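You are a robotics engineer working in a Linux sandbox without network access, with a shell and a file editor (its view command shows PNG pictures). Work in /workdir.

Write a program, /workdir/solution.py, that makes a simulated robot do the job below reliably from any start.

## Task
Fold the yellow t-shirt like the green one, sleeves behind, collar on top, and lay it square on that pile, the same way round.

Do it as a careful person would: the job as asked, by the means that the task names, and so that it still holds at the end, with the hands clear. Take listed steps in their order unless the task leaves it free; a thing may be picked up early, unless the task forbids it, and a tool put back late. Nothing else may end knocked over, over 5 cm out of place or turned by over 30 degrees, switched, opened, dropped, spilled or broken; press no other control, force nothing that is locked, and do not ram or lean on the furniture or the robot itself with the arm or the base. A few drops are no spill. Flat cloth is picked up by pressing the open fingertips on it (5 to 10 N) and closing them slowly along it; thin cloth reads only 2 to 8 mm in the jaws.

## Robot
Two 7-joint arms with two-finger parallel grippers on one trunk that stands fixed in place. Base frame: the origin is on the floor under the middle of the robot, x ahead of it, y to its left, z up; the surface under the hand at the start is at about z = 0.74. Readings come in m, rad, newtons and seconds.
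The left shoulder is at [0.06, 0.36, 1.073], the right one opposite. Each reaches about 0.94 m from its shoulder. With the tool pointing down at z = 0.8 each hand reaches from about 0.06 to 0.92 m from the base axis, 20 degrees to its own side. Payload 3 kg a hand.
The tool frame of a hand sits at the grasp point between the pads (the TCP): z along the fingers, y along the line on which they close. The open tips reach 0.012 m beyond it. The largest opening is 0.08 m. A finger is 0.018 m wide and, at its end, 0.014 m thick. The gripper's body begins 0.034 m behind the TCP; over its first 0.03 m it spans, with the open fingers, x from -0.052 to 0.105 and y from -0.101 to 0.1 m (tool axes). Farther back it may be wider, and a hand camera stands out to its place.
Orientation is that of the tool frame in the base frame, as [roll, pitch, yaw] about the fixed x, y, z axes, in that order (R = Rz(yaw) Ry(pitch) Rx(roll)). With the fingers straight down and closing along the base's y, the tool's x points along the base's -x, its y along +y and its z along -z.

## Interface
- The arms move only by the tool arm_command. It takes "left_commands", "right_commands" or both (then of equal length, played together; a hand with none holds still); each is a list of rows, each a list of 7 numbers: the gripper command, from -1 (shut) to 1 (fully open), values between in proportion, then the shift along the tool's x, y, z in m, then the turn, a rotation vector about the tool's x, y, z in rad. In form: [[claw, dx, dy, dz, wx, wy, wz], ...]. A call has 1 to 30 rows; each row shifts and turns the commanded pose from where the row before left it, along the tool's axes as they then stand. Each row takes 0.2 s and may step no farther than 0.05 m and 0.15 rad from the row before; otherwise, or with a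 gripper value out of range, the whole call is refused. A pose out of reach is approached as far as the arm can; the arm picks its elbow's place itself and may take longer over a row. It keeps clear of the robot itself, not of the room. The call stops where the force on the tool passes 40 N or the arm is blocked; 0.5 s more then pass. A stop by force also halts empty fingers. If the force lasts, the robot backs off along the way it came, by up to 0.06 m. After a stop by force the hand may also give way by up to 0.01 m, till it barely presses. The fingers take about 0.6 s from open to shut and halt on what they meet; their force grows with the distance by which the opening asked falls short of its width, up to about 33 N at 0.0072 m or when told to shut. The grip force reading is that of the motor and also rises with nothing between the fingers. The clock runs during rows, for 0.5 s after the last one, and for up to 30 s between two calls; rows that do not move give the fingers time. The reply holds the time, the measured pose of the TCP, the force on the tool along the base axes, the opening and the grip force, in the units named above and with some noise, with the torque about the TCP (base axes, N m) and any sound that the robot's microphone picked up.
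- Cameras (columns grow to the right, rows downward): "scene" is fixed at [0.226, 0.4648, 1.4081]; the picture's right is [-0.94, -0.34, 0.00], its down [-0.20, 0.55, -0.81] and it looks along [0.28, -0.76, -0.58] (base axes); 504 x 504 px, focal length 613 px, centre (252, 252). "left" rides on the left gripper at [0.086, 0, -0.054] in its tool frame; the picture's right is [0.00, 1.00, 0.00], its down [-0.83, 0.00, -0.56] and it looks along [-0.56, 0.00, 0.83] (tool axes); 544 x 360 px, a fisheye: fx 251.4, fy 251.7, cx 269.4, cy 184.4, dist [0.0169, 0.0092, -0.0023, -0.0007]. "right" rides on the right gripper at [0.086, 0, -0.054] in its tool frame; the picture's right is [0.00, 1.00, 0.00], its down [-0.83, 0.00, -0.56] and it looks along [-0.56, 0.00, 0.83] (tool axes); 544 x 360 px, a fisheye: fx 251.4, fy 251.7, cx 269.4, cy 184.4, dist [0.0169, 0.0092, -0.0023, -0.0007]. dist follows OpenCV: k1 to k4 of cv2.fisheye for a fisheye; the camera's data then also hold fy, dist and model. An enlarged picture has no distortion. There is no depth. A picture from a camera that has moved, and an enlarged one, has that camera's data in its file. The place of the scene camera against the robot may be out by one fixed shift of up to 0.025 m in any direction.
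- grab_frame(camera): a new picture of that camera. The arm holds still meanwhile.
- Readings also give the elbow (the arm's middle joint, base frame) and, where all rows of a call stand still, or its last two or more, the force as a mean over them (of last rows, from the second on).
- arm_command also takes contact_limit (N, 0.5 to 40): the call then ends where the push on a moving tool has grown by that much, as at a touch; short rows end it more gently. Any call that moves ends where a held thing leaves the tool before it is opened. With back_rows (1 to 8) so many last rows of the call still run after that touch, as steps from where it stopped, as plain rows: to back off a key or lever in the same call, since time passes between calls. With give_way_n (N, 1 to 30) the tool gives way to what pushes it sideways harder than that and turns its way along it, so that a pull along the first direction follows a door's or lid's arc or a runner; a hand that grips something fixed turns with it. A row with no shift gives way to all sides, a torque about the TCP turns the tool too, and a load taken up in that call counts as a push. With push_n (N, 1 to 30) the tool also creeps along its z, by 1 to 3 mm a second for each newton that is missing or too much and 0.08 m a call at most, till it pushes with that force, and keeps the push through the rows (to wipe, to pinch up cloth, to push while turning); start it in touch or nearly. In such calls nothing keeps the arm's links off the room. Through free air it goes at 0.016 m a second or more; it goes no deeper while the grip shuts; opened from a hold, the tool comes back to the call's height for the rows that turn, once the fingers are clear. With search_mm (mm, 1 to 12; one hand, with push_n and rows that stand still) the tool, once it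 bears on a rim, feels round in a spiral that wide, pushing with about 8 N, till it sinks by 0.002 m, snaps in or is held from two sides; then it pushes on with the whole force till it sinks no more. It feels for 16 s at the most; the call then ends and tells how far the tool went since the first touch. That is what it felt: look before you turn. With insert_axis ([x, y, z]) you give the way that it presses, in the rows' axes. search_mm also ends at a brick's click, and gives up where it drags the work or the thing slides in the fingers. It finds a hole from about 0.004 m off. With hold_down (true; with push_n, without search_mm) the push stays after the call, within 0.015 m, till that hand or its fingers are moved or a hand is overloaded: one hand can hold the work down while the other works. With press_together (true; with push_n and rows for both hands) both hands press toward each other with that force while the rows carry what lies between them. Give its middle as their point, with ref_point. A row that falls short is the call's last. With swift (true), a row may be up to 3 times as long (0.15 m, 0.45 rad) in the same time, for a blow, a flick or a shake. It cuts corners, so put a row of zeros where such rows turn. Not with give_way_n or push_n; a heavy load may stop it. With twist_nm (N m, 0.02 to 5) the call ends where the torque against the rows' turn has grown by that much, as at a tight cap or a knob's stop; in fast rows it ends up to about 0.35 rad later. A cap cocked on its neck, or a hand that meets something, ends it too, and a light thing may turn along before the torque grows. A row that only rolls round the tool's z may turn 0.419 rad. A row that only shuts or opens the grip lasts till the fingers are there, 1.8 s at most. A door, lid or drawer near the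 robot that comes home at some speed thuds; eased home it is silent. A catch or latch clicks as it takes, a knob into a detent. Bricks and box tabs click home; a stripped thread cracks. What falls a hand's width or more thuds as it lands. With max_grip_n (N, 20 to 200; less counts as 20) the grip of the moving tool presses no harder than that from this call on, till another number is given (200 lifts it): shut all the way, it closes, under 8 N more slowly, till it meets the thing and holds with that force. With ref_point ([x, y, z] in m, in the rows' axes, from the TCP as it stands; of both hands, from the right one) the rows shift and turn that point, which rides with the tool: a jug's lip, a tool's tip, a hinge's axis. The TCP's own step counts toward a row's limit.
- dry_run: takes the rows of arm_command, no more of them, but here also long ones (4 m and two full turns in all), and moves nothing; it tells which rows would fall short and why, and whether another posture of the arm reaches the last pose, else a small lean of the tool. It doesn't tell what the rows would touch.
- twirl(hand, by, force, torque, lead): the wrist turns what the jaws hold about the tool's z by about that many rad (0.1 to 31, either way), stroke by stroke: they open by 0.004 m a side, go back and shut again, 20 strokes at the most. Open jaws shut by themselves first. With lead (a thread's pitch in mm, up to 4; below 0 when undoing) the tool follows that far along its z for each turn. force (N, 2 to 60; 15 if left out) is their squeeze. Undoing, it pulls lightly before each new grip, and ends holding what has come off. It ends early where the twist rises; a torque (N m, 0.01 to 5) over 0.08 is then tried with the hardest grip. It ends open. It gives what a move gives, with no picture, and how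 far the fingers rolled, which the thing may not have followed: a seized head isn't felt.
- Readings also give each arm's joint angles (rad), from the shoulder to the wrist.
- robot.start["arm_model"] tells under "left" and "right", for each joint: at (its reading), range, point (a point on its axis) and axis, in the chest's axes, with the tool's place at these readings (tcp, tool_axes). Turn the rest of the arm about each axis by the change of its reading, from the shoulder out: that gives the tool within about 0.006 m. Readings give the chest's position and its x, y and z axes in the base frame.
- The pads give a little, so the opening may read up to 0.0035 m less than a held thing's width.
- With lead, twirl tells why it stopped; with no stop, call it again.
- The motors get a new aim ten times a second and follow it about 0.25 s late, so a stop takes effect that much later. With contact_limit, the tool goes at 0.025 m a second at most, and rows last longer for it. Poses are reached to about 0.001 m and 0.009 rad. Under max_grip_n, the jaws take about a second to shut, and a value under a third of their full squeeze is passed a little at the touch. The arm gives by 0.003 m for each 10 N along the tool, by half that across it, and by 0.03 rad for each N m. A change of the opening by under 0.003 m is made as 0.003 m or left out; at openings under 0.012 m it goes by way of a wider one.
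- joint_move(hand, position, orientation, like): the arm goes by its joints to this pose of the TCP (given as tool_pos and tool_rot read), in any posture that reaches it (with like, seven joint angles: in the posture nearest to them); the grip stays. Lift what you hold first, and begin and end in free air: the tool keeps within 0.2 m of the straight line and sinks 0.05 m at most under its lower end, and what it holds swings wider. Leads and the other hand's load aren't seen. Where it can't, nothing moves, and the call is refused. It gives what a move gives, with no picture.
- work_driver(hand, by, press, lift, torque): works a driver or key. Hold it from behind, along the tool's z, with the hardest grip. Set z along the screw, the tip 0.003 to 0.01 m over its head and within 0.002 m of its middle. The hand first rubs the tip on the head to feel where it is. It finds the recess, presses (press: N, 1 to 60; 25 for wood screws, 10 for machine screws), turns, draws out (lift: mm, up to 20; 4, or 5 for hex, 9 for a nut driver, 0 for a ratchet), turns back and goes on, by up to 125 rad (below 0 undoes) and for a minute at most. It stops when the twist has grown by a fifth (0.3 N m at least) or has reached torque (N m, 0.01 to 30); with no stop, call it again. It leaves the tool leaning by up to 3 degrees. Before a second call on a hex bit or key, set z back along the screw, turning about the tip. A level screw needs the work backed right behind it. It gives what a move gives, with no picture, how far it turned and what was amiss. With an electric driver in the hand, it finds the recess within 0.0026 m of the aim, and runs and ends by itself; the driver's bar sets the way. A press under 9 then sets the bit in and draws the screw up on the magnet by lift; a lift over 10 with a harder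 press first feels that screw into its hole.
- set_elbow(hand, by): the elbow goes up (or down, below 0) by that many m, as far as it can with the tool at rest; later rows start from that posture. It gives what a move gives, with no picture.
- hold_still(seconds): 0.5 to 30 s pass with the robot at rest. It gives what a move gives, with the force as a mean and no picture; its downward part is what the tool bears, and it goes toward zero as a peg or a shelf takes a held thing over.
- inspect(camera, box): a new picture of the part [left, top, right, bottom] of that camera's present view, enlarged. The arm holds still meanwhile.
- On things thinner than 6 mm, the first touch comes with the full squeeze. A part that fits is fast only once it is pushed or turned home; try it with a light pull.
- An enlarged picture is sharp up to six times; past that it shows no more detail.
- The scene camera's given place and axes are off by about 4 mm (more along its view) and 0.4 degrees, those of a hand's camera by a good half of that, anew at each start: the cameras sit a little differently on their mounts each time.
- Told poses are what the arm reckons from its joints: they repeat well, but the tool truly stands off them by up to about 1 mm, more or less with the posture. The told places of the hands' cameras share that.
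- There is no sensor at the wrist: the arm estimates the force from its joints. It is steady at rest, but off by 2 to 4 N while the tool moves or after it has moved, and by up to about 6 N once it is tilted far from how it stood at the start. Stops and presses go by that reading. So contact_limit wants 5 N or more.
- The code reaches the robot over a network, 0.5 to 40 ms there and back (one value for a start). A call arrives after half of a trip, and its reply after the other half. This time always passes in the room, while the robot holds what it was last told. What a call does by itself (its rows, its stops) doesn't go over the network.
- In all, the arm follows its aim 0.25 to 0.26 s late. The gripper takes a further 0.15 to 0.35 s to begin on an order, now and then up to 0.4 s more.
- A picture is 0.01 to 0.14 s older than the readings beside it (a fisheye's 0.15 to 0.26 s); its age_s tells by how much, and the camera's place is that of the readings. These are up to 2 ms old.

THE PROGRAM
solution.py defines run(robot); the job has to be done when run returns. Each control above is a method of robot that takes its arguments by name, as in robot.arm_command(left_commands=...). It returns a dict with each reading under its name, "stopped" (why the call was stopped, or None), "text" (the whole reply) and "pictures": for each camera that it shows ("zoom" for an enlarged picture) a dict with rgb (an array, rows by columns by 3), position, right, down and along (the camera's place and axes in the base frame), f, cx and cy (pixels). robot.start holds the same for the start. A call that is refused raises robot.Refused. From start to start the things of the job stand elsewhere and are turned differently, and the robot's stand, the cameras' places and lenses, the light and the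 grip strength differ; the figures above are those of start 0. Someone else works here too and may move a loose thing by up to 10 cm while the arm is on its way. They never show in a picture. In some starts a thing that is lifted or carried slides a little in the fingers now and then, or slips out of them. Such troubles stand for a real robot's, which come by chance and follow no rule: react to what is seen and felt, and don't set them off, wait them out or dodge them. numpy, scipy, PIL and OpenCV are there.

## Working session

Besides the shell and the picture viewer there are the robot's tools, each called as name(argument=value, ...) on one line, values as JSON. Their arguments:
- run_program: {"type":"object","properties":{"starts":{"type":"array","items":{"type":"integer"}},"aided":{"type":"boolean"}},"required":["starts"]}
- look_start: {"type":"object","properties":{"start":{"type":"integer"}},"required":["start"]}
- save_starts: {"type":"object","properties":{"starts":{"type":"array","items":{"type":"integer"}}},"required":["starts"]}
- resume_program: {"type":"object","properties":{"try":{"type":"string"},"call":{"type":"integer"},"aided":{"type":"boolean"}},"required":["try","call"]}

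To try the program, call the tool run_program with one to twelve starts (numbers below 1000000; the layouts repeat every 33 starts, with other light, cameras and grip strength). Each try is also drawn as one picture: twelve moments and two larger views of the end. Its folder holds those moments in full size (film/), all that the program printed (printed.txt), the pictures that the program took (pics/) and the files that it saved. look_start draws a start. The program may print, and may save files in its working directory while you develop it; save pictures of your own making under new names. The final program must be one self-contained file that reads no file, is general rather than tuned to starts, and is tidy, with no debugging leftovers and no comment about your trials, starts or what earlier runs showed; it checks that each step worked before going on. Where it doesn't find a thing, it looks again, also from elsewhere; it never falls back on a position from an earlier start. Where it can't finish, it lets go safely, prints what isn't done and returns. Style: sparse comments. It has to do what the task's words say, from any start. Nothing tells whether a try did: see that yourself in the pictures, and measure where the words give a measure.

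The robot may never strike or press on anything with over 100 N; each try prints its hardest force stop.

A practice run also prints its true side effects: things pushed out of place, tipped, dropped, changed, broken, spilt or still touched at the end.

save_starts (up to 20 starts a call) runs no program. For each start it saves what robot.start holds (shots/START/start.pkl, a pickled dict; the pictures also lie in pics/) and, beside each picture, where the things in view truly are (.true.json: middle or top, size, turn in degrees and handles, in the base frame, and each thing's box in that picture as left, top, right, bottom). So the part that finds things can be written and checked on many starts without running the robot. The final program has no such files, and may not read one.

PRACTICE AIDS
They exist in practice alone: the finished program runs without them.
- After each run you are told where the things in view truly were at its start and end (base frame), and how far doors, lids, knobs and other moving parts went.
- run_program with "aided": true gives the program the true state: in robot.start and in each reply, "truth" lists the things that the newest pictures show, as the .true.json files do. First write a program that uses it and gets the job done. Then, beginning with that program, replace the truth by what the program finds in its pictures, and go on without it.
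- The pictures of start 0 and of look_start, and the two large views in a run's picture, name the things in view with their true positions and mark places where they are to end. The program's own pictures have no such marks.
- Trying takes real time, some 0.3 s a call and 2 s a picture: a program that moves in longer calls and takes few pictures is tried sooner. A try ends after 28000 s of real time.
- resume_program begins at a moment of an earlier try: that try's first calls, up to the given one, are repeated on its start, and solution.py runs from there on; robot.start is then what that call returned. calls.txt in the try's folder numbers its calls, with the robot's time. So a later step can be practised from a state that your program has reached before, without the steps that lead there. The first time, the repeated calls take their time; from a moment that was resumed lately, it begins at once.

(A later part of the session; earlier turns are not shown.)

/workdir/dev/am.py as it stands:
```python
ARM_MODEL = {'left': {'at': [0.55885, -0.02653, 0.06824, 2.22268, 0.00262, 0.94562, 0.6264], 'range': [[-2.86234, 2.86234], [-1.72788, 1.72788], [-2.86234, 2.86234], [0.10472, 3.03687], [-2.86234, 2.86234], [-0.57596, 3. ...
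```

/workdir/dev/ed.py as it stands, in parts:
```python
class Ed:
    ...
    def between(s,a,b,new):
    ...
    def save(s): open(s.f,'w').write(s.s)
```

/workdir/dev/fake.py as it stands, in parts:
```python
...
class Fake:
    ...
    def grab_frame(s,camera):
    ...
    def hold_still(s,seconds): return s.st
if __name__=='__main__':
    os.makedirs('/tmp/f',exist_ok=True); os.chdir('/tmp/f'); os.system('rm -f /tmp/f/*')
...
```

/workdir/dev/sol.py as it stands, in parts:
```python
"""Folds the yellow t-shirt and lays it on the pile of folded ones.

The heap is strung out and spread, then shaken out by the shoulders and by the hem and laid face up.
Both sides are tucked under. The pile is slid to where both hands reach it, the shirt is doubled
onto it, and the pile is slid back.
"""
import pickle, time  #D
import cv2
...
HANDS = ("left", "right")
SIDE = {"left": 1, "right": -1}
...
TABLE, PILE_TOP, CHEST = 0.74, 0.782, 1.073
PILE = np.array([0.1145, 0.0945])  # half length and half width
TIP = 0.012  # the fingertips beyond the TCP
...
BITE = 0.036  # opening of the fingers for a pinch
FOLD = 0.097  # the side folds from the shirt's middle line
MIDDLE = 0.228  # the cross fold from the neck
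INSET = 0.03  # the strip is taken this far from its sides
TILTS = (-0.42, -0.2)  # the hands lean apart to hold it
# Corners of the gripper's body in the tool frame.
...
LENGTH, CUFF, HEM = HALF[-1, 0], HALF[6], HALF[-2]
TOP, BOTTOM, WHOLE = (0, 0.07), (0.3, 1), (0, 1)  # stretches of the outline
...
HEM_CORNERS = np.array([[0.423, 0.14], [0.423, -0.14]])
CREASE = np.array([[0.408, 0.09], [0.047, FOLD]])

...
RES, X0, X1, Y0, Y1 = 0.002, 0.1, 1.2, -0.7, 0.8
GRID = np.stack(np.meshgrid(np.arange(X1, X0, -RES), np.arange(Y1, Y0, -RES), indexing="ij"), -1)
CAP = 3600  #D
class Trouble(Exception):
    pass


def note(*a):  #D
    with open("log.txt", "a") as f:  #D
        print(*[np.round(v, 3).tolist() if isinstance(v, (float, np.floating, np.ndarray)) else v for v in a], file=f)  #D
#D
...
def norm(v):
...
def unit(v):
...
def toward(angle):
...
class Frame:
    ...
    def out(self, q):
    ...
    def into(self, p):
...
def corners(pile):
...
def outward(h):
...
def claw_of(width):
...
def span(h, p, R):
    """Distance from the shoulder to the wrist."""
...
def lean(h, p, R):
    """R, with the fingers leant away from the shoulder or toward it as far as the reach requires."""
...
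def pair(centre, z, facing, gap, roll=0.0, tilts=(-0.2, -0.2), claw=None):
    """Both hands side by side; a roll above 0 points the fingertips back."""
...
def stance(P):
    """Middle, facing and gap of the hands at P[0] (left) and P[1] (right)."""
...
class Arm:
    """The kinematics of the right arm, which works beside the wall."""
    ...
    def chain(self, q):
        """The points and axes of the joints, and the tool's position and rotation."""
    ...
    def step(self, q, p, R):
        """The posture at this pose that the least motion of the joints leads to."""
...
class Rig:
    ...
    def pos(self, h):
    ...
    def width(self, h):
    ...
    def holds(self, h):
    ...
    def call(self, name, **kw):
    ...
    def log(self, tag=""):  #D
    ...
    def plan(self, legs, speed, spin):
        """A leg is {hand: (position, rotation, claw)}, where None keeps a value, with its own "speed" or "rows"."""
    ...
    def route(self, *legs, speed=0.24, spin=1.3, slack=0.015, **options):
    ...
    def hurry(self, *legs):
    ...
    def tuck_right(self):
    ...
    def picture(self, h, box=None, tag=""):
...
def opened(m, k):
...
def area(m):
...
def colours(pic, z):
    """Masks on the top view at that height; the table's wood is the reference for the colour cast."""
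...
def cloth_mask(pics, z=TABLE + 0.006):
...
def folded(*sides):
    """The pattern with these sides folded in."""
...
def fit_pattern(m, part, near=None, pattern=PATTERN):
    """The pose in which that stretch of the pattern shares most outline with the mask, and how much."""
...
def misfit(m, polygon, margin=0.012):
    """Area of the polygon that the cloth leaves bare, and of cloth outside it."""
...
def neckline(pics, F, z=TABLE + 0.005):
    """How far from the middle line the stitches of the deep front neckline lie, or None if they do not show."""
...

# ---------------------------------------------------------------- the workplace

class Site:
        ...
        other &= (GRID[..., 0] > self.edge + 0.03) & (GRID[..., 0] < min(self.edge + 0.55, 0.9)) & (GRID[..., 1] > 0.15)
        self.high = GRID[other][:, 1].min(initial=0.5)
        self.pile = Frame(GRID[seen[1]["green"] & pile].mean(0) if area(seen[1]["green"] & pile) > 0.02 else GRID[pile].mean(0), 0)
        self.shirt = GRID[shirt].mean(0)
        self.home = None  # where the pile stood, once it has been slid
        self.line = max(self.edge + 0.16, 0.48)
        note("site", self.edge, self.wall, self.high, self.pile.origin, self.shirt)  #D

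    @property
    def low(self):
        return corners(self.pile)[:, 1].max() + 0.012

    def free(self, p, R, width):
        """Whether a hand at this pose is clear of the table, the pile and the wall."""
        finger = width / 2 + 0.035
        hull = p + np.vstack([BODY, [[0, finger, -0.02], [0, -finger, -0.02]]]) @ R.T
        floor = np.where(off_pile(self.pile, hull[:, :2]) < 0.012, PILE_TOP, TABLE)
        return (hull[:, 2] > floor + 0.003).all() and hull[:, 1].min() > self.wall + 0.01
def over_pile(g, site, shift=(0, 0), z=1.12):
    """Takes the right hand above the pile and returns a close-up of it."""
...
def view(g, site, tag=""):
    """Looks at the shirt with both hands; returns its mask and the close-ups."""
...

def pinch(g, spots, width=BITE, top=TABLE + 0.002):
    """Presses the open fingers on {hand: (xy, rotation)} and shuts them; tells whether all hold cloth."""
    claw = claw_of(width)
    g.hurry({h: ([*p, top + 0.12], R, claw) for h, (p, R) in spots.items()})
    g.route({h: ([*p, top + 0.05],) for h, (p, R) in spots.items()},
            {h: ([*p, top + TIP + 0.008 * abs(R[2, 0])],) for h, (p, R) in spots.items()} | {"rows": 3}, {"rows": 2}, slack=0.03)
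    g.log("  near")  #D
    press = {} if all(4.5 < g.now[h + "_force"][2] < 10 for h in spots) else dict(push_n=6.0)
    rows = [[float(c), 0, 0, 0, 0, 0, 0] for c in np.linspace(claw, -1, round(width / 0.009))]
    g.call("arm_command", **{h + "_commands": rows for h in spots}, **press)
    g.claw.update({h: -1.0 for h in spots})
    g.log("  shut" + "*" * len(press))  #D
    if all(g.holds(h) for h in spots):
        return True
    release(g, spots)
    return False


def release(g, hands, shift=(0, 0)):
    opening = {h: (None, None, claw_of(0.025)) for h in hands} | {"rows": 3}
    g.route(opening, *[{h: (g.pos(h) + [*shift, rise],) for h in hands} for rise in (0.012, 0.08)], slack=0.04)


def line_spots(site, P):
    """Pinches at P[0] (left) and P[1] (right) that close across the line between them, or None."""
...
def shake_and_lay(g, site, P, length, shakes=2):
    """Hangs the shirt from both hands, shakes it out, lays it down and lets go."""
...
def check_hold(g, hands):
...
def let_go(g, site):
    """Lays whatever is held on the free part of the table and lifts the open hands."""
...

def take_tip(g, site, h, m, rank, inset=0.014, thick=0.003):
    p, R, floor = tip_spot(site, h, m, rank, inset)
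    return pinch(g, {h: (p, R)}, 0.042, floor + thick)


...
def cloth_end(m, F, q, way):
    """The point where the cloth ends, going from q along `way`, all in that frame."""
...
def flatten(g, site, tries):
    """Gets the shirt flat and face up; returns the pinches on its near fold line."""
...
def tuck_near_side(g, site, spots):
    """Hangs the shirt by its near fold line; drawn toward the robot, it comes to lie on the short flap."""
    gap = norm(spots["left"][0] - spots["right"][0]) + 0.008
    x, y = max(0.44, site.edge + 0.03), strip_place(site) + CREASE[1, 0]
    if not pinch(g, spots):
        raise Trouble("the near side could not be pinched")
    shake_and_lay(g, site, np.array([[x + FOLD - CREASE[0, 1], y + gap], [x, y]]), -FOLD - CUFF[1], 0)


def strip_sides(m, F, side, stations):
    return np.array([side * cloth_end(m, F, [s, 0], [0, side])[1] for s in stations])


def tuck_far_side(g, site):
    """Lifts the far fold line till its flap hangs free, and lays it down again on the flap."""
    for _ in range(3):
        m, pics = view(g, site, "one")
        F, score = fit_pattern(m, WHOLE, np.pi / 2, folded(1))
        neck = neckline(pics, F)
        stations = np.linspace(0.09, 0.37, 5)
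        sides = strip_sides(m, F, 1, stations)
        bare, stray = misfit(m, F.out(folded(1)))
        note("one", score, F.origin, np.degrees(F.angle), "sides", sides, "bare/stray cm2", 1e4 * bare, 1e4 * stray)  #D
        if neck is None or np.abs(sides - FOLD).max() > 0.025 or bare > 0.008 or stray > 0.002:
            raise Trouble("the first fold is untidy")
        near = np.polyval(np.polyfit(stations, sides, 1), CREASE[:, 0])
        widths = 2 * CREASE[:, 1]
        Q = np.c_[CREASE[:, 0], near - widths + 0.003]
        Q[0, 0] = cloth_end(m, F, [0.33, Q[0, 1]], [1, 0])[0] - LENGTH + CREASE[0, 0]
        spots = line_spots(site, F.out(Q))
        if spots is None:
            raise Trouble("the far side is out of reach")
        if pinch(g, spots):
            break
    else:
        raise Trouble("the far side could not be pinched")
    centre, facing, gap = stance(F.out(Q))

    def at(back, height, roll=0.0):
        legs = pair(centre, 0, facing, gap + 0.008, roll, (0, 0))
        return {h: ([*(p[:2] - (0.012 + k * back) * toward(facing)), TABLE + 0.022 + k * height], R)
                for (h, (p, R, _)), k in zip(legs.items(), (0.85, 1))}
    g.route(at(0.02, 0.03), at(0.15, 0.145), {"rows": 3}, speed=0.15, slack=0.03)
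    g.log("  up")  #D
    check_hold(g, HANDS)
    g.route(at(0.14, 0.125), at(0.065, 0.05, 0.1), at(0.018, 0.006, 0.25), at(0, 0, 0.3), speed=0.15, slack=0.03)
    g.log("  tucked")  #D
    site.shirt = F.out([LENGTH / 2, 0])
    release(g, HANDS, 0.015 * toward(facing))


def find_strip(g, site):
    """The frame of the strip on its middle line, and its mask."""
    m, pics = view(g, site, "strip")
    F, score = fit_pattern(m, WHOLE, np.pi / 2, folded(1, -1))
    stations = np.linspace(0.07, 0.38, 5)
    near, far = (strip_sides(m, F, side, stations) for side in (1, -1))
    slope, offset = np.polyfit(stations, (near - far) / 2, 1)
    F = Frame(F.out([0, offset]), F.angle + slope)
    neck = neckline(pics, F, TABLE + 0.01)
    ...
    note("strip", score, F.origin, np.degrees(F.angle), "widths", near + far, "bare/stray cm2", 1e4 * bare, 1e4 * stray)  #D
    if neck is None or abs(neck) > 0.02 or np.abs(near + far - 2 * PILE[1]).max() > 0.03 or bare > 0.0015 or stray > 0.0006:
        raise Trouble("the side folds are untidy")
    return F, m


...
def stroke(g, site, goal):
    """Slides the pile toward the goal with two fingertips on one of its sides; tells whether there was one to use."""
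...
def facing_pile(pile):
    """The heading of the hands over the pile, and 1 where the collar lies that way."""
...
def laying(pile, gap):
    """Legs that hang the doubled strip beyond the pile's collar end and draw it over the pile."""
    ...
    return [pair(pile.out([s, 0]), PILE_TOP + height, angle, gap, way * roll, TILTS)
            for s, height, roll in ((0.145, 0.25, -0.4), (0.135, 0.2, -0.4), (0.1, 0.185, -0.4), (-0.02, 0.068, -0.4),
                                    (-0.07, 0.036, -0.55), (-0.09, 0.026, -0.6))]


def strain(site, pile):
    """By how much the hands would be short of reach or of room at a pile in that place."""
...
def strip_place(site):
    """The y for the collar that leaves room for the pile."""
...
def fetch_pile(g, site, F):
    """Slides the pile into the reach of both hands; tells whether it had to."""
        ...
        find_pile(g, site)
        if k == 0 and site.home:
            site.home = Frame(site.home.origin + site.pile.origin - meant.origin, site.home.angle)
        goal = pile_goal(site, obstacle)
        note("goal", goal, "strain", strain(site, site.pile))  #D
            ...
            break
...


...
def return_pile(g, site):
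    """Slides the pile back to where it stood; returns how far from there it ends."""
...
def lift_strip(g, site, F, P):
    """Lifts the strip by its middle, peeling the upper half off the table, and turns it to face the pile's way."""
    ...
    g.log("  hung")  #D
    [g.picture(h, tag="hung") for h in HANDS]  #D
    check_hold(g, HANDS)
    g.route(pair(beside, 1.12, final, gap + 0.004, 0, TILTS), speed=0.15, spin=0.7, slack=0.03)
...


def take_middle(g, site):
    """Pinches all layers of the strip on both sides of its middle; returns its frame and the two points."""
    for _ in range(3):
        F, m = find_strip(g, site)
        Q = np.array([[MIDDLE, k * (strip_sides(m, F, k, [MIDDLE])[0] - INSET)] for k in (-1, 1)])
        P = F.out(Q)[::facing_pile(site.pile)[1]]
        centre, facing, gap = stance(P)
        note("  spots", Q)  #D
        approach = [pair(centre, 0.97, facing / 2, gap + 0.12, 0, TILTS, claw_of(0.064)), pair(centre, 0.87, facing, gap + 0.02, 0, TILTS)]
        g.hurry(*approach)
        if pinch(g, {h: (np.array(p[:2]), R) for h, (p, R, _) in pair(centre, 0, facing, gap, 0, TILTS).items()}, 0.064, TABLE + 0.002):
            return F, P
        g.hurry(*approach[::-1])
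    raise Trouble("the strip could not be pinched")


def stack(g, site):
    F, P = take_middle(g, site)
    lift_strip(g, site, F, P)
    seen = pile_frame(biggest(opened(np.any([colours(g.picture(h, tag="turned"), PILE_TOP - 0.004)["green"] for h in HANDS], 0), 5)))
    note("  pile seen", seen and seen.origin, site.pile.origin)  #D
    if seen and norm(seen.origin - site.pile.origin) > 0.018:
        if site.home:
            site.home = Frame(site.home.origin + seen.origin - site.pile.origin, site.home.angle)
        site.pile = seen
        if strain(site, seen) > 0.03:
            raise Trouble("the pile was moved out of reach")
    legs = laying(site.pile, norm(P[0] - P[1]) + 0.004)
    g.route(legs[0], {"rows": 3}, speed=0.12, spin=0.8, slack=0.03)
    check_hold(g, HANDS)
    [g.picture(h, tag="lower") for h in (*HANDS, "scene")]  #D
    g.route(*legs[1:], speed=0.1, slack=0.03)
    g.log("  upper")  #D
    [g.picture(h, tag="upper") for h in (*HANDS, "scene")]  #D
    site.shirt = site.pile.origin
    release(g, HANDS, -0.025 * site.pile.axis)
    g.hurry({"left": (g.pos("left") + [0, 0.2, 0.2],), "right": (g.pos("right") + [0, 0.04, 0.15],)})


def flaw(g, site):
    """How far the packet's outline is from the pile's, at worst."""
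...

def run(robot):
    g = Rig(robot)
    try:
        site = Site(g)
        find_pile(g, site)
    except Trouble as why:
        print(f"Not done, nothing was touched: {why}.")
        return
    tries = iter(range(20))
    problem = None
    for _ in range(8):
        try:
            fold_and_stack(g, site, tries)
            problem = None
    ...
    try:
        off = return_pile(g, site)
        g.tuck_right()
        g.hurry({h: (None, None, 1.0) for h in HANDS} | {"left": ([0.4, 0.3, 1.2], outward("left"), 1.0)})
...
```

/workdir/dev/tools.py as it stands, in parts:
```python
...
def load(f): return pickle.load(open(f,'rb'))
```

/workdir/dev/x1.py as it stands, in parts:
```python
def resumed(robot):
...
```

View /workdir/dev/m1.png

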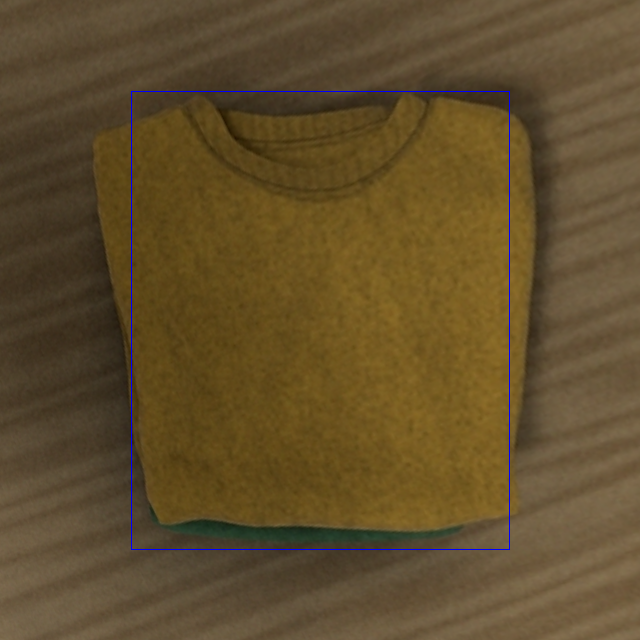

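```bash
cd /workdir; cp dev/sol.py dev/sol_v4.py; cat > dev/p7.py <<'E'
from dev.ed import Ed
e=Ed()
e.between('"""Folds the yellow','import pickle','''"""Folds the yellow t-shirt and lays it on the pile of folded ones.

The heap is strung out and spread, then shaken out by the shoulders and by the hem and laid face up.
Both sides are tucked under. The pile is slid to where both hands reach it. The strip is lifted by its
middle, so that it hangs doubled, and drawn onto the pile, which is then slid back.
"""
''')
e.rep('FOLD = 0.097','FOLD = 0.089')
e.rep('MIDDLE = 0.228','MIDDLE = 0.238')
e.rep('CREASE = np.array([[0.408, 0.09], [0.047, FOLD]])','CREASE = np.array([[0.398, FOLD], [0.043, FOLD]])')
e.rep("TILTS = (-0.42","LAYERS = 0.0028  # least reading of the jaws on two layers of cloth\nPATIENCE = 1500  # seconds, after which nothing is begun anew\nTILTS = (-0.42")
e.rep('''class Trouble(Exception):
    pass
''','''class Trouble(Exception):
    """A move or a grip went wrong."""


class Untidy(Trouble):
    """The shirt does not lie as it should and has to be spread again."""
''')
# pinches
e.between('def pinch(g, spots','def release(','''def nip(g, spots, width, top):
    """Presses the open fingers on {hand: (xy, rotation)} and shuts them."""
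    claw = claw_of(width)
    g.hurry({h: ([*p, top + 0.12], R, claw) for h, (p, R) in spots.items()})
    g.route({h: ([*p, top + 0.05],) for h, (p, R) in spots.items()},
            {h: ([*p, top + TIP + 0.008 * abs(R[2, 0])],) for h, (p, R) in spots.items()} | {"rows": 3}, {"rows": 2}, slack=0.03)
    g.log("  near")  #D
    press = {} if all(4.5 < g.now[h + "_force"][2] < 10 for h in spots) else dict(push_n=6.0)
    rows = [[float(c), 0, 0, 0, 0, 0, 0] for c in np.linspace(claw, -1, round(width / 0.009))]
    g.call("arm_command", **{h + "_commands": rows for h in spots}, **press)
    g.claw.update({h: -1.0 for h in spots})
    g.log("  shut" + "*" * len(press))  #D


def pinch(g, spots, width=BITE, top=TABLE + 0.001):
    """Tells whether all hands hold cloth; if not, they have let go."""
    nip(g, spots, width, top)
    if all(g.holds(h) for h in spots):
        return True
    release(g, spots)
    return False


def pinch_crease(g, spots):
    """Pinches front and back together, trying farther in where a hand gets less; returns the two points."""
    inward = unit(spots["right"][0] - spots["left"][0])
    for k in range(3):
        nip(g, spots, BITE, TABLE + 0.001)
        spots = {h: (p + 0.016 * SIDE[h] * inward, R) for h, (p, R) in spots.items() if g.width(h) < LAYERS}
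        if not spots:
            return np.array([g.pos(h)[:2] for h in HANDS])
        release(g, spots)
    release(g, HANDS)
    raise Untidy("the fold line could not be pinched")


''')
e.rep('''def take_tip(g, site, h, m, rank, inset=0.014, thick=0.003):''','''def take_tip(g, site, h, m, rank, inset=0.014, thick=0.002):''')
e.between('''    gap = norm(spots["left"][0] - spots["right"][0]) + 0.008''','def strip_sides','''    gap = stance(pinch_crease(g, spots))[2] + 0.008
    x, y = max(0.44, site.edge + 0.03), strip_place(site) + CREASE[1, 0]
    shake_and_lay(g, site, np.array([[x, y + gap], [x, y]]), -FOLD - CUFF[1], 0)


''')
e.between('''    for _ in range(3):
        m, pics = view(g, site, "one")''','''    g.route(at(0.02, 0.03)''','''    m, pics = view(g, site, "one")
    F, score = fit_pattern(m, WHOLE, np.pi / 2, folded(1))
    neck = neckline(pics, F)
    stations = np.linspace(0.09, 0.37, 5)
    sides = strip_sides(m, F, 1, stations)
    bare, stray = misfit(m, F.out(folded(1)))
    note("one", score, F.origin, np.degrees(F.angle), "sides", sides, "bare/stray cm2", 1e4 * bare, 1e4 * stray)  #D
    if neck is None or np.abs(sides - FOLD).max() > 0.025 or bare > 0.008 or stray > 0.002:
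        raise Untidy("the first fold is untidy")
    Q = np.c_[CREASE[:, 0], np.polyval(np.polyfit(stations, sides, 1), CREASE[:, 0]) - 2 * FOLD]
    Q[1, 1] += 0.4 * (neck - FOLD - Q[1, 1])
    Q[0, 0] += cloth_end(m, F, [0.33, Q[0, 1]], [1, 0])[0] - LENGTH
    spots = line_spots(site, F.out(Q))
    if spots is None:
        raise Untidy("the far side is out of reach")
    centre, facing, gap = stance(pinch_crease(g, spots))

    def at(back, height, roll=0.0):
        legs = pair(centre, 0, facing, gap + 0.008, roll, (0, 0))
        return {h: ([*(p[:2] - (slack + k * back) * toward(facing)), TABLE + 0.022 + k * height], R)
                for (h, (p, R, _)), k, slack in zip(legs.items(), (0.9, 1), (0.002, 0.008))}
''')
e.rep('at(0.15, 0.145), {"rows": 3}','at(0.15, 0.15), {"rows": 3}')
e.rep('at(0.14, 0.125)','at(0.14, 0.13)')
e.rep('''    if neck is None or abs(neck) > 0.02 or np.abs(near + far - 2 * PILE[1]).max() > 0.03 or bare > 0.0015 or stray > 0.0006:
        raise Trouble("the side folds are untidy")''','''    if abs(neck or 0) > 0.022 or np.abs(near + far - 2 * FOLD).max() > 0.024 or bare > 0.0015 or stray > 0.0006:
        raise Untidy("the side folds are untidy")''')
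e.rep('''            for s, height, roll in ((0.145, 0.25, -0.4), (0.135, 0.2, -0.4), (0.1, 0.185, -0.4), (-0.02, 0.068, -0.4),
                                    (-0.07, 0.036, -0.55), (-0.09, 0.026, -0.6))]''','''            for s, height, roll in ((0.145, 0.26, -0.4), (0.135, 0.21, -0.4), (0.1, 0.195, -0.4), (-0.028, 0.07, -0.4),
                                    (-0.078, 0.036, -0.55), (-0.098, 0.026, -0.6))]''')
# tracking the pile
e.rep('''# ---------------------------------------------------------------- the workplace
''','''def track(pile, m, bare):
    """The pose near the pile's in which its rectangle covers most of the mask and least bare table."""
    gain = (m.astype(np.float32) - bare) / (4 * PILE.prod() / RES ** 2)
    cost = 0.1 * norm(GRID - pile.origin) + (norm(GRID - pile.origin) > 0.13)
    offsets = RES * np.stack(np.meshgrid(*[np.arange(80, -81, -1)] * 2, indexing="ij"), -1)
    fits = []
    for twist in np.radians(np.arange(-20, 21, 2)):
        shape = (np.abs(Frame([0, 0], pile.angle + twist).into(offsets)) < PILE).all(-1)
        score = cv2.filter2D(gain, -1, shape.astype(np.float32)) - cost - 0.02 * abs(twist)
        fits.append((score.max(), *GRID.reshape(-1, 2)[score.argmax()], pile.angle + twist))
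    score, x, y, angle = max(fits)
    note("   track", score, x, y, np.degrees(angle), "was", pile.origin, np.degrees(pile.angle))  #D
    return Frame([x, y], angle) if score > 0.4 else None


# ---------------------------------------------------------------- the workplace
''')
e.rep('''    @property
    def low(self):''','''    def moved(self, pile):
        """Someone has moved the pile: its place is where they put it."""
        if self.home:
            self.home = Frame(self.home.origin + pile.origin - self.pile.origin, self.home.angle)
        self.pile = pile

    @property
    def low(self):''')
e.between('def take_middle','def run(robot)','''def take_middle(g, site):
    """Pinches all layers of the strip on both sides of its middle; returns its frame and the two points."""
    for layers in (2 * LAYERS, 2 * LAYERS, LAYERS):
        F, m = find_strip(g, site)
        Q = np.array([[MIDDLE, k * (strip_sides(m, F, k, [MIDDLE])[0] - INSET)] for k in (-1, 1)])
        P = F.out(Q)[::facing_pile(site.pile)[1]]
        centre, facing, gap = stance(P)
        note("  spots", Q)  #D
        approach = [pair(centre, 0.97, facing / 2, gap + 0.12, 0, TILTS, claw_of(0.064)), pair(centre, 0.87, facing, gap + 0.02, 0, TILTS)]
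        g.hurry(*approach)
        nip(g, {h: (np.array(p[:2]), R) for h, (p, R, _) in pair(centre, 0, facing, gap, 0, TILTS).items()}, 0.064, TABLE + 0.002)
        if min(map(g.width, HANDS)) > layers:
            return F, P
        g.route({h: (None, None, claw_of(0.064)) for h in HANDS} | {"rows": 4})
        g.hurry(*approach[::-1])
    raise Untidy("the strip could not be pinched")


def stack(g, site):
    """Lays the doubled strip on the pile."""
    fetch_pile(g, site, find_strip(g, site)[0])
    F, P = take_middle(g, site)
    lift_strip(g, site, F, P)
    gap = norm(P[0] - P[1]) + 0.004
    for _ in range(3):
        g.route(laying(site.pile, gap)[0], {"rows": 3}, speed=0.12, spin=0.8, slack=0.03)
        seen = colours(g.picture("right", tag="lower"), PILE_TOP - 0.004)
        pile = track(site.pile, seen["green"], seen["wood"])
        if pile is None or norm(pile.origin - site.pile.origin) < 0.018:
            break
        site.moved(pile)
        if strain(site, pile) > 0.05:
            raise Trouble("the pile was moved out of reach")
    check_hold(g, HANDS)
    [g.picture(h, tag="lower") for h in ("left",)]  #D
    g.route(*laying(site.pile, gap)[1:], speed=0.1, slack=0.03)
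    g.log("  upper")  #D
    [g.picture(h, tag="upper") for h in HANDS]  #D
    site.shirt = site.pile.origin
    release(g, HANDS, -0.025 * site.pile.axis)
    g.hurry({"left": (g.pos("left") + [0, 0.2, 0.2],), "right": (g.pos("right") + [0, 0.04, 0.15],)})


def check_packet(g, site):
    """Measures the packet's edges and size against the pile's."""
    pic = over_pile(g, site, z=1.2)
    m = cloth_mask([pic], PILE_TOP + 0.014)
    if area(m) < 0.02:
        raise Untidy("the shirt is not on the pile")
    Q = site.pile.into(GRID[m])
    edges = np.array([Q.max(0) - PILE, -Q.min(0) - PILE])
    bare = misfit(m, corners(site.pile), 0.025)[0]
    green = area(opened(colours(pic, PILE_TOP)["green"], 3))
    note("packet edges", edges.T, "size", edges.sum(0), "bare/green", 1e4 * bare, 1e4 * green, [t for t in g.robot.grab_frame(camera="right").get("truth") or [] if "t-shirt" in t["name"]])  #D
    return  #D
    if max(np.abs(edges).max(), np.abs(edges.sum(0)).max()) > 0.025 or bare > 0.001 or green > 0.009:
        raise Untidy("the shirt does not lie square on the pile")


def fold(g, site):
    """Takes the steps in turn, going back where one fails; returns what went wrong in the end, if anything."""
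    tries = iter(range(24))
    steps = [lambda g, site: tuck_near_side(g, site, flatten(g, site, tries)), tuck_far_side, stack, check_packet]
    k, failures = 0, []
    while k < len(steps):
        try:
            steps[k](g, site)
            k += 1
        except Trouble as why:
            note("TROUBLE", why)  #D
            if not isinstance(why, Untidy):
                let_go(g, site)
            if len(failures) > 12 or g.now["clock"] > PATIENCE:
                return why
            failures.append(k)
            if isinstance(why, Untidy) or failures[-3:] == [k] * 3:
                k = 0


''')
e.between('''    tries = iter(range(20))''','''    try:
        off = return_pile''','''    problem = fold(g, site)
''')
e.rep('''    [g.picture(h, tag="hung") for h in HANDS]  #D
''','')
e.rep('''        if k == 0 and site.home:
            site.home = Frame(site.home.origin + site.pile.origin - meant.origin, site.home.angle)
''','''        if k == 0:
            found, site.pile = site.pile, meant
            site.moved(found)
''')
e.save()
E
python3 -m dev.p7; cat >> dev/t9.py <<'E'
import time
for f in ('v005_hung_l','v006_hung_r','v009_lower_l','v010_lower_r'):
    p=pickle.load(open(f'runs/027_start9/{f}.pkl','rb')); s=colours(p,PILE_TOP-0.004)
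    for d in ([0,0],[0.05,0.05]):
        t=time.time(); track(Frame(pile.origin+d,pile.angle),s['green'],s['wood']); print(f,time.time()-t)
s=colours(pic,PILE_TOP+0.01); track(pile,s['green']|s['yellow'],s['wood'])
E
python3 -m dev.t9 | tail -17
```

```text
   track 0.6474049552742794 0.5759999999999994 -0.2600000000000009 -23.799999999999994 was [ 0.564 -0.272] -21.799999999999994
v005_hung_l 0.33472561836242676
   track 0.6437280000121092 0.5759999999999994 -0.2600000000000009 -23.799999999999994 was [ 0.614 -0.222] -21.799999999999994
v005_hung_l 0.33098483085632324
   track 0.6567860594217715 0.5559999999999994 -0.2620000000000009 -23.799999999999994 was [ 0.564 -0.272] -21.799999999999994
v006_hung_r 0.33125805854797363
   track 0.651132709939914 0.5559999999999994 -0.2600000000000009 -23.799999999999994 was [ 0.614 -0.222] -21.799999999999994
v006_hung_r 0.31891322135925293
   track 0.3443989844301078 0.5579999999999994 -0.2600000000000009 -21.799999999999994 was [ 0.564 -0.272] -21.799999999999994
v009_lower_l 0.32768893241882324
   track 0.3389730554903321 0.5579999999999994 -0.2600000000000009 -21.799999999999994 was [ 0.614 -0.222] -21.799999999999994
v009_lower_l 0.3283100128173828
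   track 0.7659860943225236 0.5599999999999994 -0.2700000000000009 -21.799999999999994 was [ 0.564 -0.272] -21.799999999999994
v010_lower_r 0.326169490814209
   track 0.759208351170748 0.5599999999999994 -0.2700000000000009 -21.799999999999994 was [ 0.614 -0.222] -21.799999999999994
v010_lower_r 0.32636427879333496
   track 0.8677605056819192 0.5619999999999994 -0.2740000000000009 -19.799999999999994 was [ 0.564 -0.272] -21.799999999999994
```

```bash
cd /workdir; cat > dev/p8.py <<'E'
from dev.ed import Ed
e=Ed()
e.between('def find_stack','# ---------------------------------------------------------------- onto the pile','''def return_pile(g, site):
    """Slides the pile back to where it stood; returns how far from there it ends."""
    if site.home is None:
        return 0.0
    for _ in range(4):
        if norm(site.home.origin - site.pile.origin) < 0.022 or not stroke(g, site, site.home.origin):
            break
        seen = colours(over_pile(g, site, z=1.2), PILE_TOP + 0.01)
        site.pile = track(site.pile, seen["green"] | seen["yellow"], seen["wood"]) or site.pile
        note("back", site.pile.origin, "home", site.home.origin, [t for t in g.robot.grab_frame(camera="right").get("truth") or [] if "t-shirt" in t["name"]])  #D
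    return norm(site.home.origin - site.pile.origin)


''')
e.save()
E
python3 -m dev.p8; python3 - <<'E'
s=open('/workdir/dev/x1.py').read()
s=s[:s.index('def run(robot)')]+'''def run(robot):
    g, site = resumed(robot)
    site.home = Frame([0.548, -0.358], np.radians(-25.8))
    try:
        stack(g, site)
        check_packet(g, site)
        note("off", return_pile(g, site))
        g.tuck_right()
        g.hurry({h: (None, None, 1.0) for h in HANDS} | {"left": ([0.4, 0.3, 1.2], outward("left"), 1.0)})
        g.picture("scene", tag="end")
    except Trouble as why:
        note("TROUBLE", why)
'''
open('/workdir/dev/x1.py','w').write(s)
E
cat dev/sol.py dev/am.py dev/x1.py > solution.py; python3 -c "import solution"; tail -28 dev/sol.py
```

```text
                let_go(g, site)
            if len(failures) > 12 or g.now["clock"] > PATIENCE:
                return why
            failures.append(k)
            if isinstance(why, Untidy) or failures[-3:] == [k] * 3:
                k = 0


def run(robot):
    g = Rig(robot)
    try:
        site = Site(g)
        find_pile(g, site)
    except Trouble as why:
        print(f"Not done, nothing was touched: {why}.")
        return
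    problem = fold(g, site)
    try:
        off = return_pile(g, site)
        g.tuck_right()
        g.hurry({h: (None, None, 1.0) for h in HANDS} | {"left": ([0.4, 0.3, 1.2], outward("left"), 1.0)})
        if off > 0.04:
            print(f"Not done: the pile is {100 * off:.0f} cm from where it stood.")
    except Trouble as why:
        let_go(g, site)
        print(f"Not done: the pile may not be back in its place: {why}.")
    g.log("end")  #D
    print(f"Not done: the shirt is not folded on the pile: {problem}." if problem else "The shirt lies folded on the pile.")
```

resume_program(try="026_start9", call=150, aided=true)

```text
start 9: the program ran to its end; ended at 229 s after 39 calls; force stops 0; side effects: tee pile was pushed out of place; picture: runs/028_start9/film.png
truly, at the start (base frame, m): yellow t-shirt middle [0.53, -0.094, 0.77], its own corners (two of the hem, then the upper outer ends) [[0.495, -0.084, 0.741], [0.502, -0.025, 0.742], [0.485, -0.063, 0.763], [0.565, -0.092, 0.741]], the middle of its top edge [0.561, -0.029, 0.743], 21% lying open; folded green t-shirt middle [0.543, -0.357, 0.771], turned -117.0 degrees; folded blue t-shirt middle [0.552, -0.353, 0.75], turned -119.0 degrees
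truly, at the end (base frame, m): yellow t-shirt middle [0.562, -0.268, 0.794], its own corners (two of the hem, then the upper outer ends) [[0.651, -0.226, 0.789], [0.609, -0.334, 0.79], [0.605, -0.282, 0.787], [0.641, -0.276, 0.786]], the middle of its top edge [0.669, -0.314, 0.779], 32% lying open; folded green t-shirt middle [0.56, -0.269, 0.771], turned -113.0 degrees; folded blue t-shirt middle [0.567, -0.277, 0.75], turned -115.0 degrees
```

```bash
cd /workdir; cat runs/028_start9/log.txt | cut -c1-700; tail -8 runs/028_start9/calls.txt | cut -c1-200
```

```text
strip t=193.2/7 | l [0.54 0.33 1.17] F[-0.2, 0.9, 0.8] w0.0797 | r [ 0.54 -0.01  1.17] F[1.7, 1.1, -1.9] w0.0797 el -0.3 arm -0.41
   neck 0.039 -0.005
strip 0.618 [0.54, -0.061] 89.861 widths [0.193, 0.183, 0.177, 0.175, 0.175] bare/stray cm2 0.0 0.0
   swing [0.068, -0.112, 0.192, 2.07, 0.024, 1.178, 1.749]
   pile [0.56, -0.271] 158.344 [0.215, 0.176] notch [-0.001, 0.011]
pile [0.564, -0.272] -21.656 wall -0.588 0.08900000154972076 [([0.56, -0.269], -23.0), ([0.567, -0.277], -25.0)]
goal [0.564, -0.272] strain 0
strip t=200.5/28 | l [0.54  0.331 1.17 ] F[-0.5, 0.1, 0.9] w0.0797 | r [ 0.54  -0.008  1.17 ] F[1.8, 0.9, -1.2] w0.0797 el -0.3 arm -0.459
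   neck 0.039 -0.003
strip 0.609 [0.541, -0.059] 90.16 widths [0.193, 0.181, 0.177, 0.175, 0.174] bare/stray cm2 0.0 0.0
  spots [[0.238, -0.059], [0.238, 0.059]]
  near t=205.6/43 | l [0.6   0.179 0.759] F[-2.4, 0.4, 6.3] w0.0637 | r [0.482 0.18  0.758] F[1.5, -0.6, 4.6] w0.0635 el -0.11 arm -0.242
  shut t=209.5/86 | l [0.6   0.179 0.759] F[-0.3, -0.6, 5.4] w0.0067 | r [0.482 0.18  0.758] F[0.8, -0.5, 4.9] w0.0065 el -0.11 arm -0.208
  hung t=212.5/115 | l [0.601 0.028 1.017] F[-0.1, -1.3, 0.0] w0.0065 | r [0.48  0.029 1.018] F[1.3, 1.0, -1.3] w0.0063 el -0.28 arm -0.387
  turned t=215.0/136 | l [ 0.637 -0.016  1.12 ] F[-1.3, -1.0, -1.5] w0.0063 | r [ 0.592 -0.129  1.121] F[0.3, 1.6, -0.7] w0.0061 el -0.33 arm -0.448
   track 0.769 0.562 -0.27 -21.656 was [0.564, -0.272] -21.656
  upper t=224.2/237 | l [ 0.497 -0.18   0.807] F[-0.4, 0.2, 0.8] w0.0061 | r [ 0.451 -0.292  0.808] F[1.1, 1.6, -0.4] w0.0061 el -0.17 arm -0.5
   dry right hand would fall short: row 3, 4 (row 3: joint 6, 7 at its end (1 is at the shoulder); short by 0.021 m and 0.035 rad; another posture of the arm reaches the last pose)
   !! [array([0.474, 0.029, 1.087]), array([ 0.428, -0.244,  1.039])] ['right hand out of reach, approached as far as the arm can: row 3 (row 3: joint 6, 7 at its end (1 is at the shoulder); short by 0.021 m and 0.035 rad)']
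trouble t=229.1/268 | l [ 0.473 -0.021  1.036] F[-0.7, -0.7, -1.3] w0.0252 | r [ 0.427 -0.259  0.981] F[0.2, 2.8, 0.7] w0.025 el -0.32 arm -0.443
TROUBLE a pose was out of reach
182 219.4 s dry_run
183 224.2 s arm_command
184 224.3 s grab_frame
185 224.3 s grab_frame
186 224.3 s dry_run
187 227.2 s arm_command
188 227.2 s dry_run
189 229.1 s arm_command
```

View /workdir/runs/028_start9/film.png

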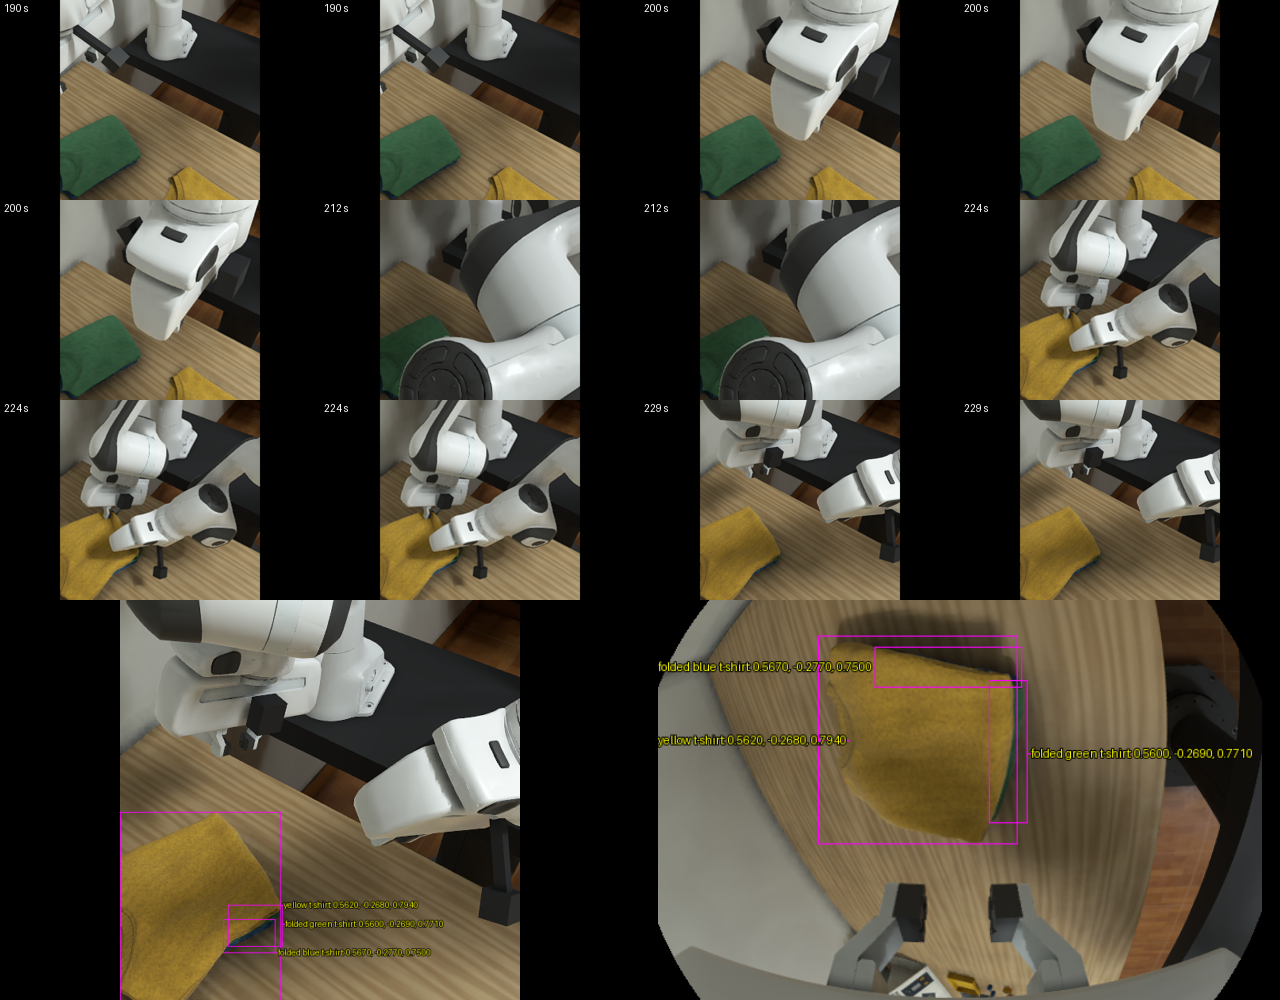

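```bash
cd /workdir; python3 - <<'E'
from dev.tools import *
for f in sorted(glob.glob('runs/028_start9/v*_r.pkl')):
    p=load(f); print(f[-18:],p['state']['right_joint angles'],p['state']['left_joint angles'])
exec(open('dev/am.py').read()); print(ARM_MODEL['right']['range'],ARM_MODEL['left']['range'])
E
```

```text
9/v002_strip_r.pkl [0.262, 0.103, 0.387, 1.695, -0.037, 1.347, -0.913] [-0.103, -0.253, 0.148, 2.089, 0.038, 1.306, -1.538]
t9/v005_pile_r.pkl [0.068, -0.112, 0.192, 2.07, 0.024, 1.178, 1.749] [-0.103, -0.253, 0.147, 2.089, 0.038, 1.306, -1.538]
9/v008_strip_r.pkl [0.298, 0.113, 0.354, 1.679, -0.04, 1.363, -0.92] [-0.101, -0.258, 0.145, 2.098, 0.04, 1.295, -1.546]
9/v011_lower_r.pkl [0.51, 0.087, -0.546, 2.21, 0.237, 0.426, -1.457] [0.538, 1.045, 0.407, 0.953, 0.145, 0.29, -1.634]
9/v014_upper_r.pkl [1.496, 0.543, -1.038, 2.606, 2.855, 0.293, -3.445] [0.663, 0.805, 0.209, 1.998, -0.099, -0.351, -1.218]
[[-2.86234, 2.86234], [-1.72788, 1.72788], [-2.86234, 2.86234], [0.10472, 3.03687], [-2.86234, 2.86234], [-0.57596, 3.12414], [-3.64774, 2.07694]] [[-2.86234, 2.86234], [-1.72788, 1.72788], [-2.86234, 2.86234], [0.10472, 3.03687], [-2.86234, 2.86234], [-0.57596, 3.12414], [-3.64774, 2.07694]]
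```

```bash
cd /workdir; cat > dev/t10.py <<'E'
import sys; sys.path.insert(0,'/workdir/dev')
import sol,pickle,cv2,numpy as np
from sol import *
np.set_printoptions(precision=2,suppress=True,linewidth=150)
exec(open('dev/am.py').read())
arms={h:Arm(ARM_MODEL[h]) for h in HANDS}
class G(Rig):
    def __init__(s,leg):
        s.p={h:np.array(leg[h][0]) for h in HANDS}; s.R={h:lean(h,s.p[h],leg[h][1]) for h in HANDS}; s.aim={h:leg[h][1] for h in HANDS}; s.claw={h:-1 for h in HANDS}
    def pos(s,h): return s.p[h]
    def rot(s,h): return s.R[h]
def sim(legs,q0,h,show=False):
    path,_=G(legs[0]).plan(legs[1:],0.1,1.3)
    q=np.array(q0); Q=[]
    for row in path:
        q=arms[h].step(q,*row[h][:2]); Q.append(q)
        if show: print(row[h][0],q,arms[h].chain(q)[0][3],round(span(h,*row[h][:2]),3))
    return np.array(Q)
if __name__=='__main__':
    pile=Frame([0.564,-0.272],np.radians(-21.7))
    sim(laying(pile,0.122),[0.51, 0.087, -0.546, 2.21, 0.237, 0.426, -1.457],'right',True)
    sim(laying(pile,0.122),[0.538, 1.045, 0.407, 0.953, 0.145, 0.29, -1.634],'left',True)
E
python3 -m dev.t10
```

```text
[ 0.67 -0.38  1.03] [ 0.5   0.11 -0.54  2.23  0.28  0.39 -1.49] [ 0.17 -0.35  1.38] 0.457
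[ 0.67 -0.38  1.01] [ 0.5   0.13 -0.52  2.26  0.33  0.35 -1.52] [ 0.18 -0.34  1.38] 0.451
[ 0.67 -0.38  0.99] [ 0.49  0.15 -0.5   2.27  0.38  0.31 -1.56] [ 0.18 -0.34  1.37] 0.445
[ 0.65 -0.37  0.98] [ 0.51  0.12 -0.5   2.34  0.36  0.27 -1.54] [ 0.18 -0.34  1.38] 0.427
[ 0.63 -0.37  0.98] [ 0.52  0.09 -0.51  2.4   0.34  0.23 -1.52] [ 0.17 -0.34  1.38] 0.41
[ 0.62 -0.36  0.96] [ 0.53  0.09 -0.49  2.45  0.37  0.18 -1.53] [ 0.17 -0.34  1.38] 0.395
[ 0.61 -0.36  0.95] [ 0.53  0.09 -0.47  2.49  0.42  0.13 -1.56] [ 0.17 -0.34  1.38] 0.381
[ 0.59 -0.35  0.94] [ 0.52  0.1  -0.43  2.53  0.49  0.09 -1.61] [ 0.17 -0.34  1.38] 0.367
[ 0.58 -0.34  0.92] [ 0.49  0.11 -0.37  2.56  0.6   0.04 -1.69] [ 0.17 -0.33  1.38] 0.353
[ 0.57 -0.34  0.91] [ 0.43  0.12 -0.26  2.58  0.75 -0.   -1.81] [ 0.18 -0.33  1.38] 0.341
[ 0.56 -0.33  0.89] [ 0.32  0.14 -0.1   2.59  0.97 -0.05 -1.98] [ 0.18 -0.33  1.37] 0.329
[ 0.54 -0.33  0.88] [ 0.16  0.17  0.11  2.56  1.26 -0.09 -2.25] [ 0.19 -0.33  1.37] 0.318
[ 0.53 -0.32  0.87] [ 0.01  0.23  0.3   2.45  1.81 -0.14 -2.79] [ 0.21 -0.33  1.36] 0.307
[ 0.52 -0.32  0.85] [ 0.39  0.25 -0.1   2.41  2.2  -0.07 -3.15] [ 0.21 -0.31  1.36] 0.298
[ 0.5  -0.31  0.84] [ 0.68  0.28 -0.41  2.41  2.48 -0.   -3.41] [ 0.21 -0.29  1.36] 0.286
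[ 0.49 -0.31  0.84] [ 0.87  0.31 -0.6   2.44  2.67  0.06 -3.57] [ 0.2  -0.27  1.35] 0.276
[ 0.48 -0.3   0.83] [ 1.02  0.34 -0.74  2.48  2.82  0.12 -3.68] [ 0.19 -0.25  1.35] 0.268
[ 0.47 -0.3   0.82] [ 1.14  0.37 -0.83  2.53  2.93  0.19 -3.76] [ 0.18 -0.24  1.35] 0.262
[ 0.46 -0.3   0.81] [ 1.21  0.38 -0.88  2.56  3.01  0.23 -3.8 ] [ 0.18 -0.23  1.35] 0.257
[ 0.45 -0.29  0.81] [ 1.28  0.4  -0.92  2.59  3.07  0.27 -3.84] [ 0.17 -0.22  1.34] 0.253
[ 0.72 -0.27  1.03] [ 0.55  1.04  0.37  0.96  0.14  0.34 -1.59] [0.31 0.17 1.17] 0.7
[ 0.72 -0.27  1.01] [ 0.56  1.05  0.36  0.96  0.14  0.37 -1.57] [0.31 0.17 1.16] 0.7
[ 0.71 -0.27  0.99] [ 0.57  1.06  0.34  0.96  0.13  0.41 -1.55] [0.31 0.17 1.16] 0.7
[ 0.7  -0.26  0.98] [ 0.59  1.02  0.28  0.95  0.11  0.59 -1.45] [0.31 0.17 1.17] 0.7
[ 0.68 -0.25  0.98] [ 0.6   0.99  0.26  0.99  0.1   0.68 -1.41] [0.3  0.17 1.18] 0.696
[ 0.67 -0.25  0.96] [ 0.59  0.94  0.27  1.12  0.11  0.6  -1.42] [0.3  0.17 1.2 ] 0.682
[ 0.65 -0.24  0.95] [ 0.58  0.9   0.28  1.23  0.12  0.53 -1.43] [0.3  0.18 1.21] 0.669
[ 0.64 -0.24  0.94] [ 0.57  0.87  0.29  1.33  0.13  0.47 -1.43] [0.29 0.18 1.22] 0.655
[ 0.63 -0.23  0.92] [ 0.57  0.84  0.29  1.41  0.14  0.41 -1.44] [0.29 0.18 1.22] 0.642
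[ 0.61 -0.23  0.91] [ 0.56  0.83  0.3   1.48  0.15  0.35 -1.45] [0.29 0.19 1.23] 0.63
[ 0.6  -0.22  0.89] [ 0.56  0.81  0.31  1.55  0.15  0.3  -1.46] [0.29 0.19 1.23] 0.617
[ 0.59 -0.22  0.88] [ 0.55  0.81  0.32  1.61  0.16  0.24 -1.46] [0.29 0.19 1.24] 0.606
[ 0.57 -0.21  0.87] [ 0.55  0.8   0.33  1.67  0.17  0.19 -1.47] [0.29 0.19 1.24] 0.594
[ 0.56 -0.2   0.85] [ 0.54  0.8   0.34  1.72  0.17  0.14 -1.48] [0.29 0.19 1.24] 0.583
[ 0.55 -0.2   0.84] [ 0.54  0.79  0.35  1.79  0.17  0.05 -1.49] [0.28 0.19 1.24] 0.57
[ 0.54 -0.2   0.84] [ 0.55  0.79  0.36  1.84  0.17 -0.04 -1.5 ] [0.28 0.19 1.24] 0.558
[ 0.53 -0.19  0.83] [ 0.55  0.8   0.36  1.89  0.16 -0.13 -1.51] [0.28 0.19 1.24] 0.546
[ 0.51 -0.19  0.82] [ 0.56  0.81  0.36  1.94  0.16 -0.22 -1.51] [0.28 0.19 1.24] 0.535
[ 0.5  -0.18  0.81] [ 0.57  0.81  0.36  1.97  0.16 -0.28 -1.52] [0.28 0.18 1.23] 0.527
[ 0.5  -0.18  0.81] [ 0.57  0.82  0.36  2.    0.16 -0.35 -1.52] [0.28 0.18 1.23] 0.52
```

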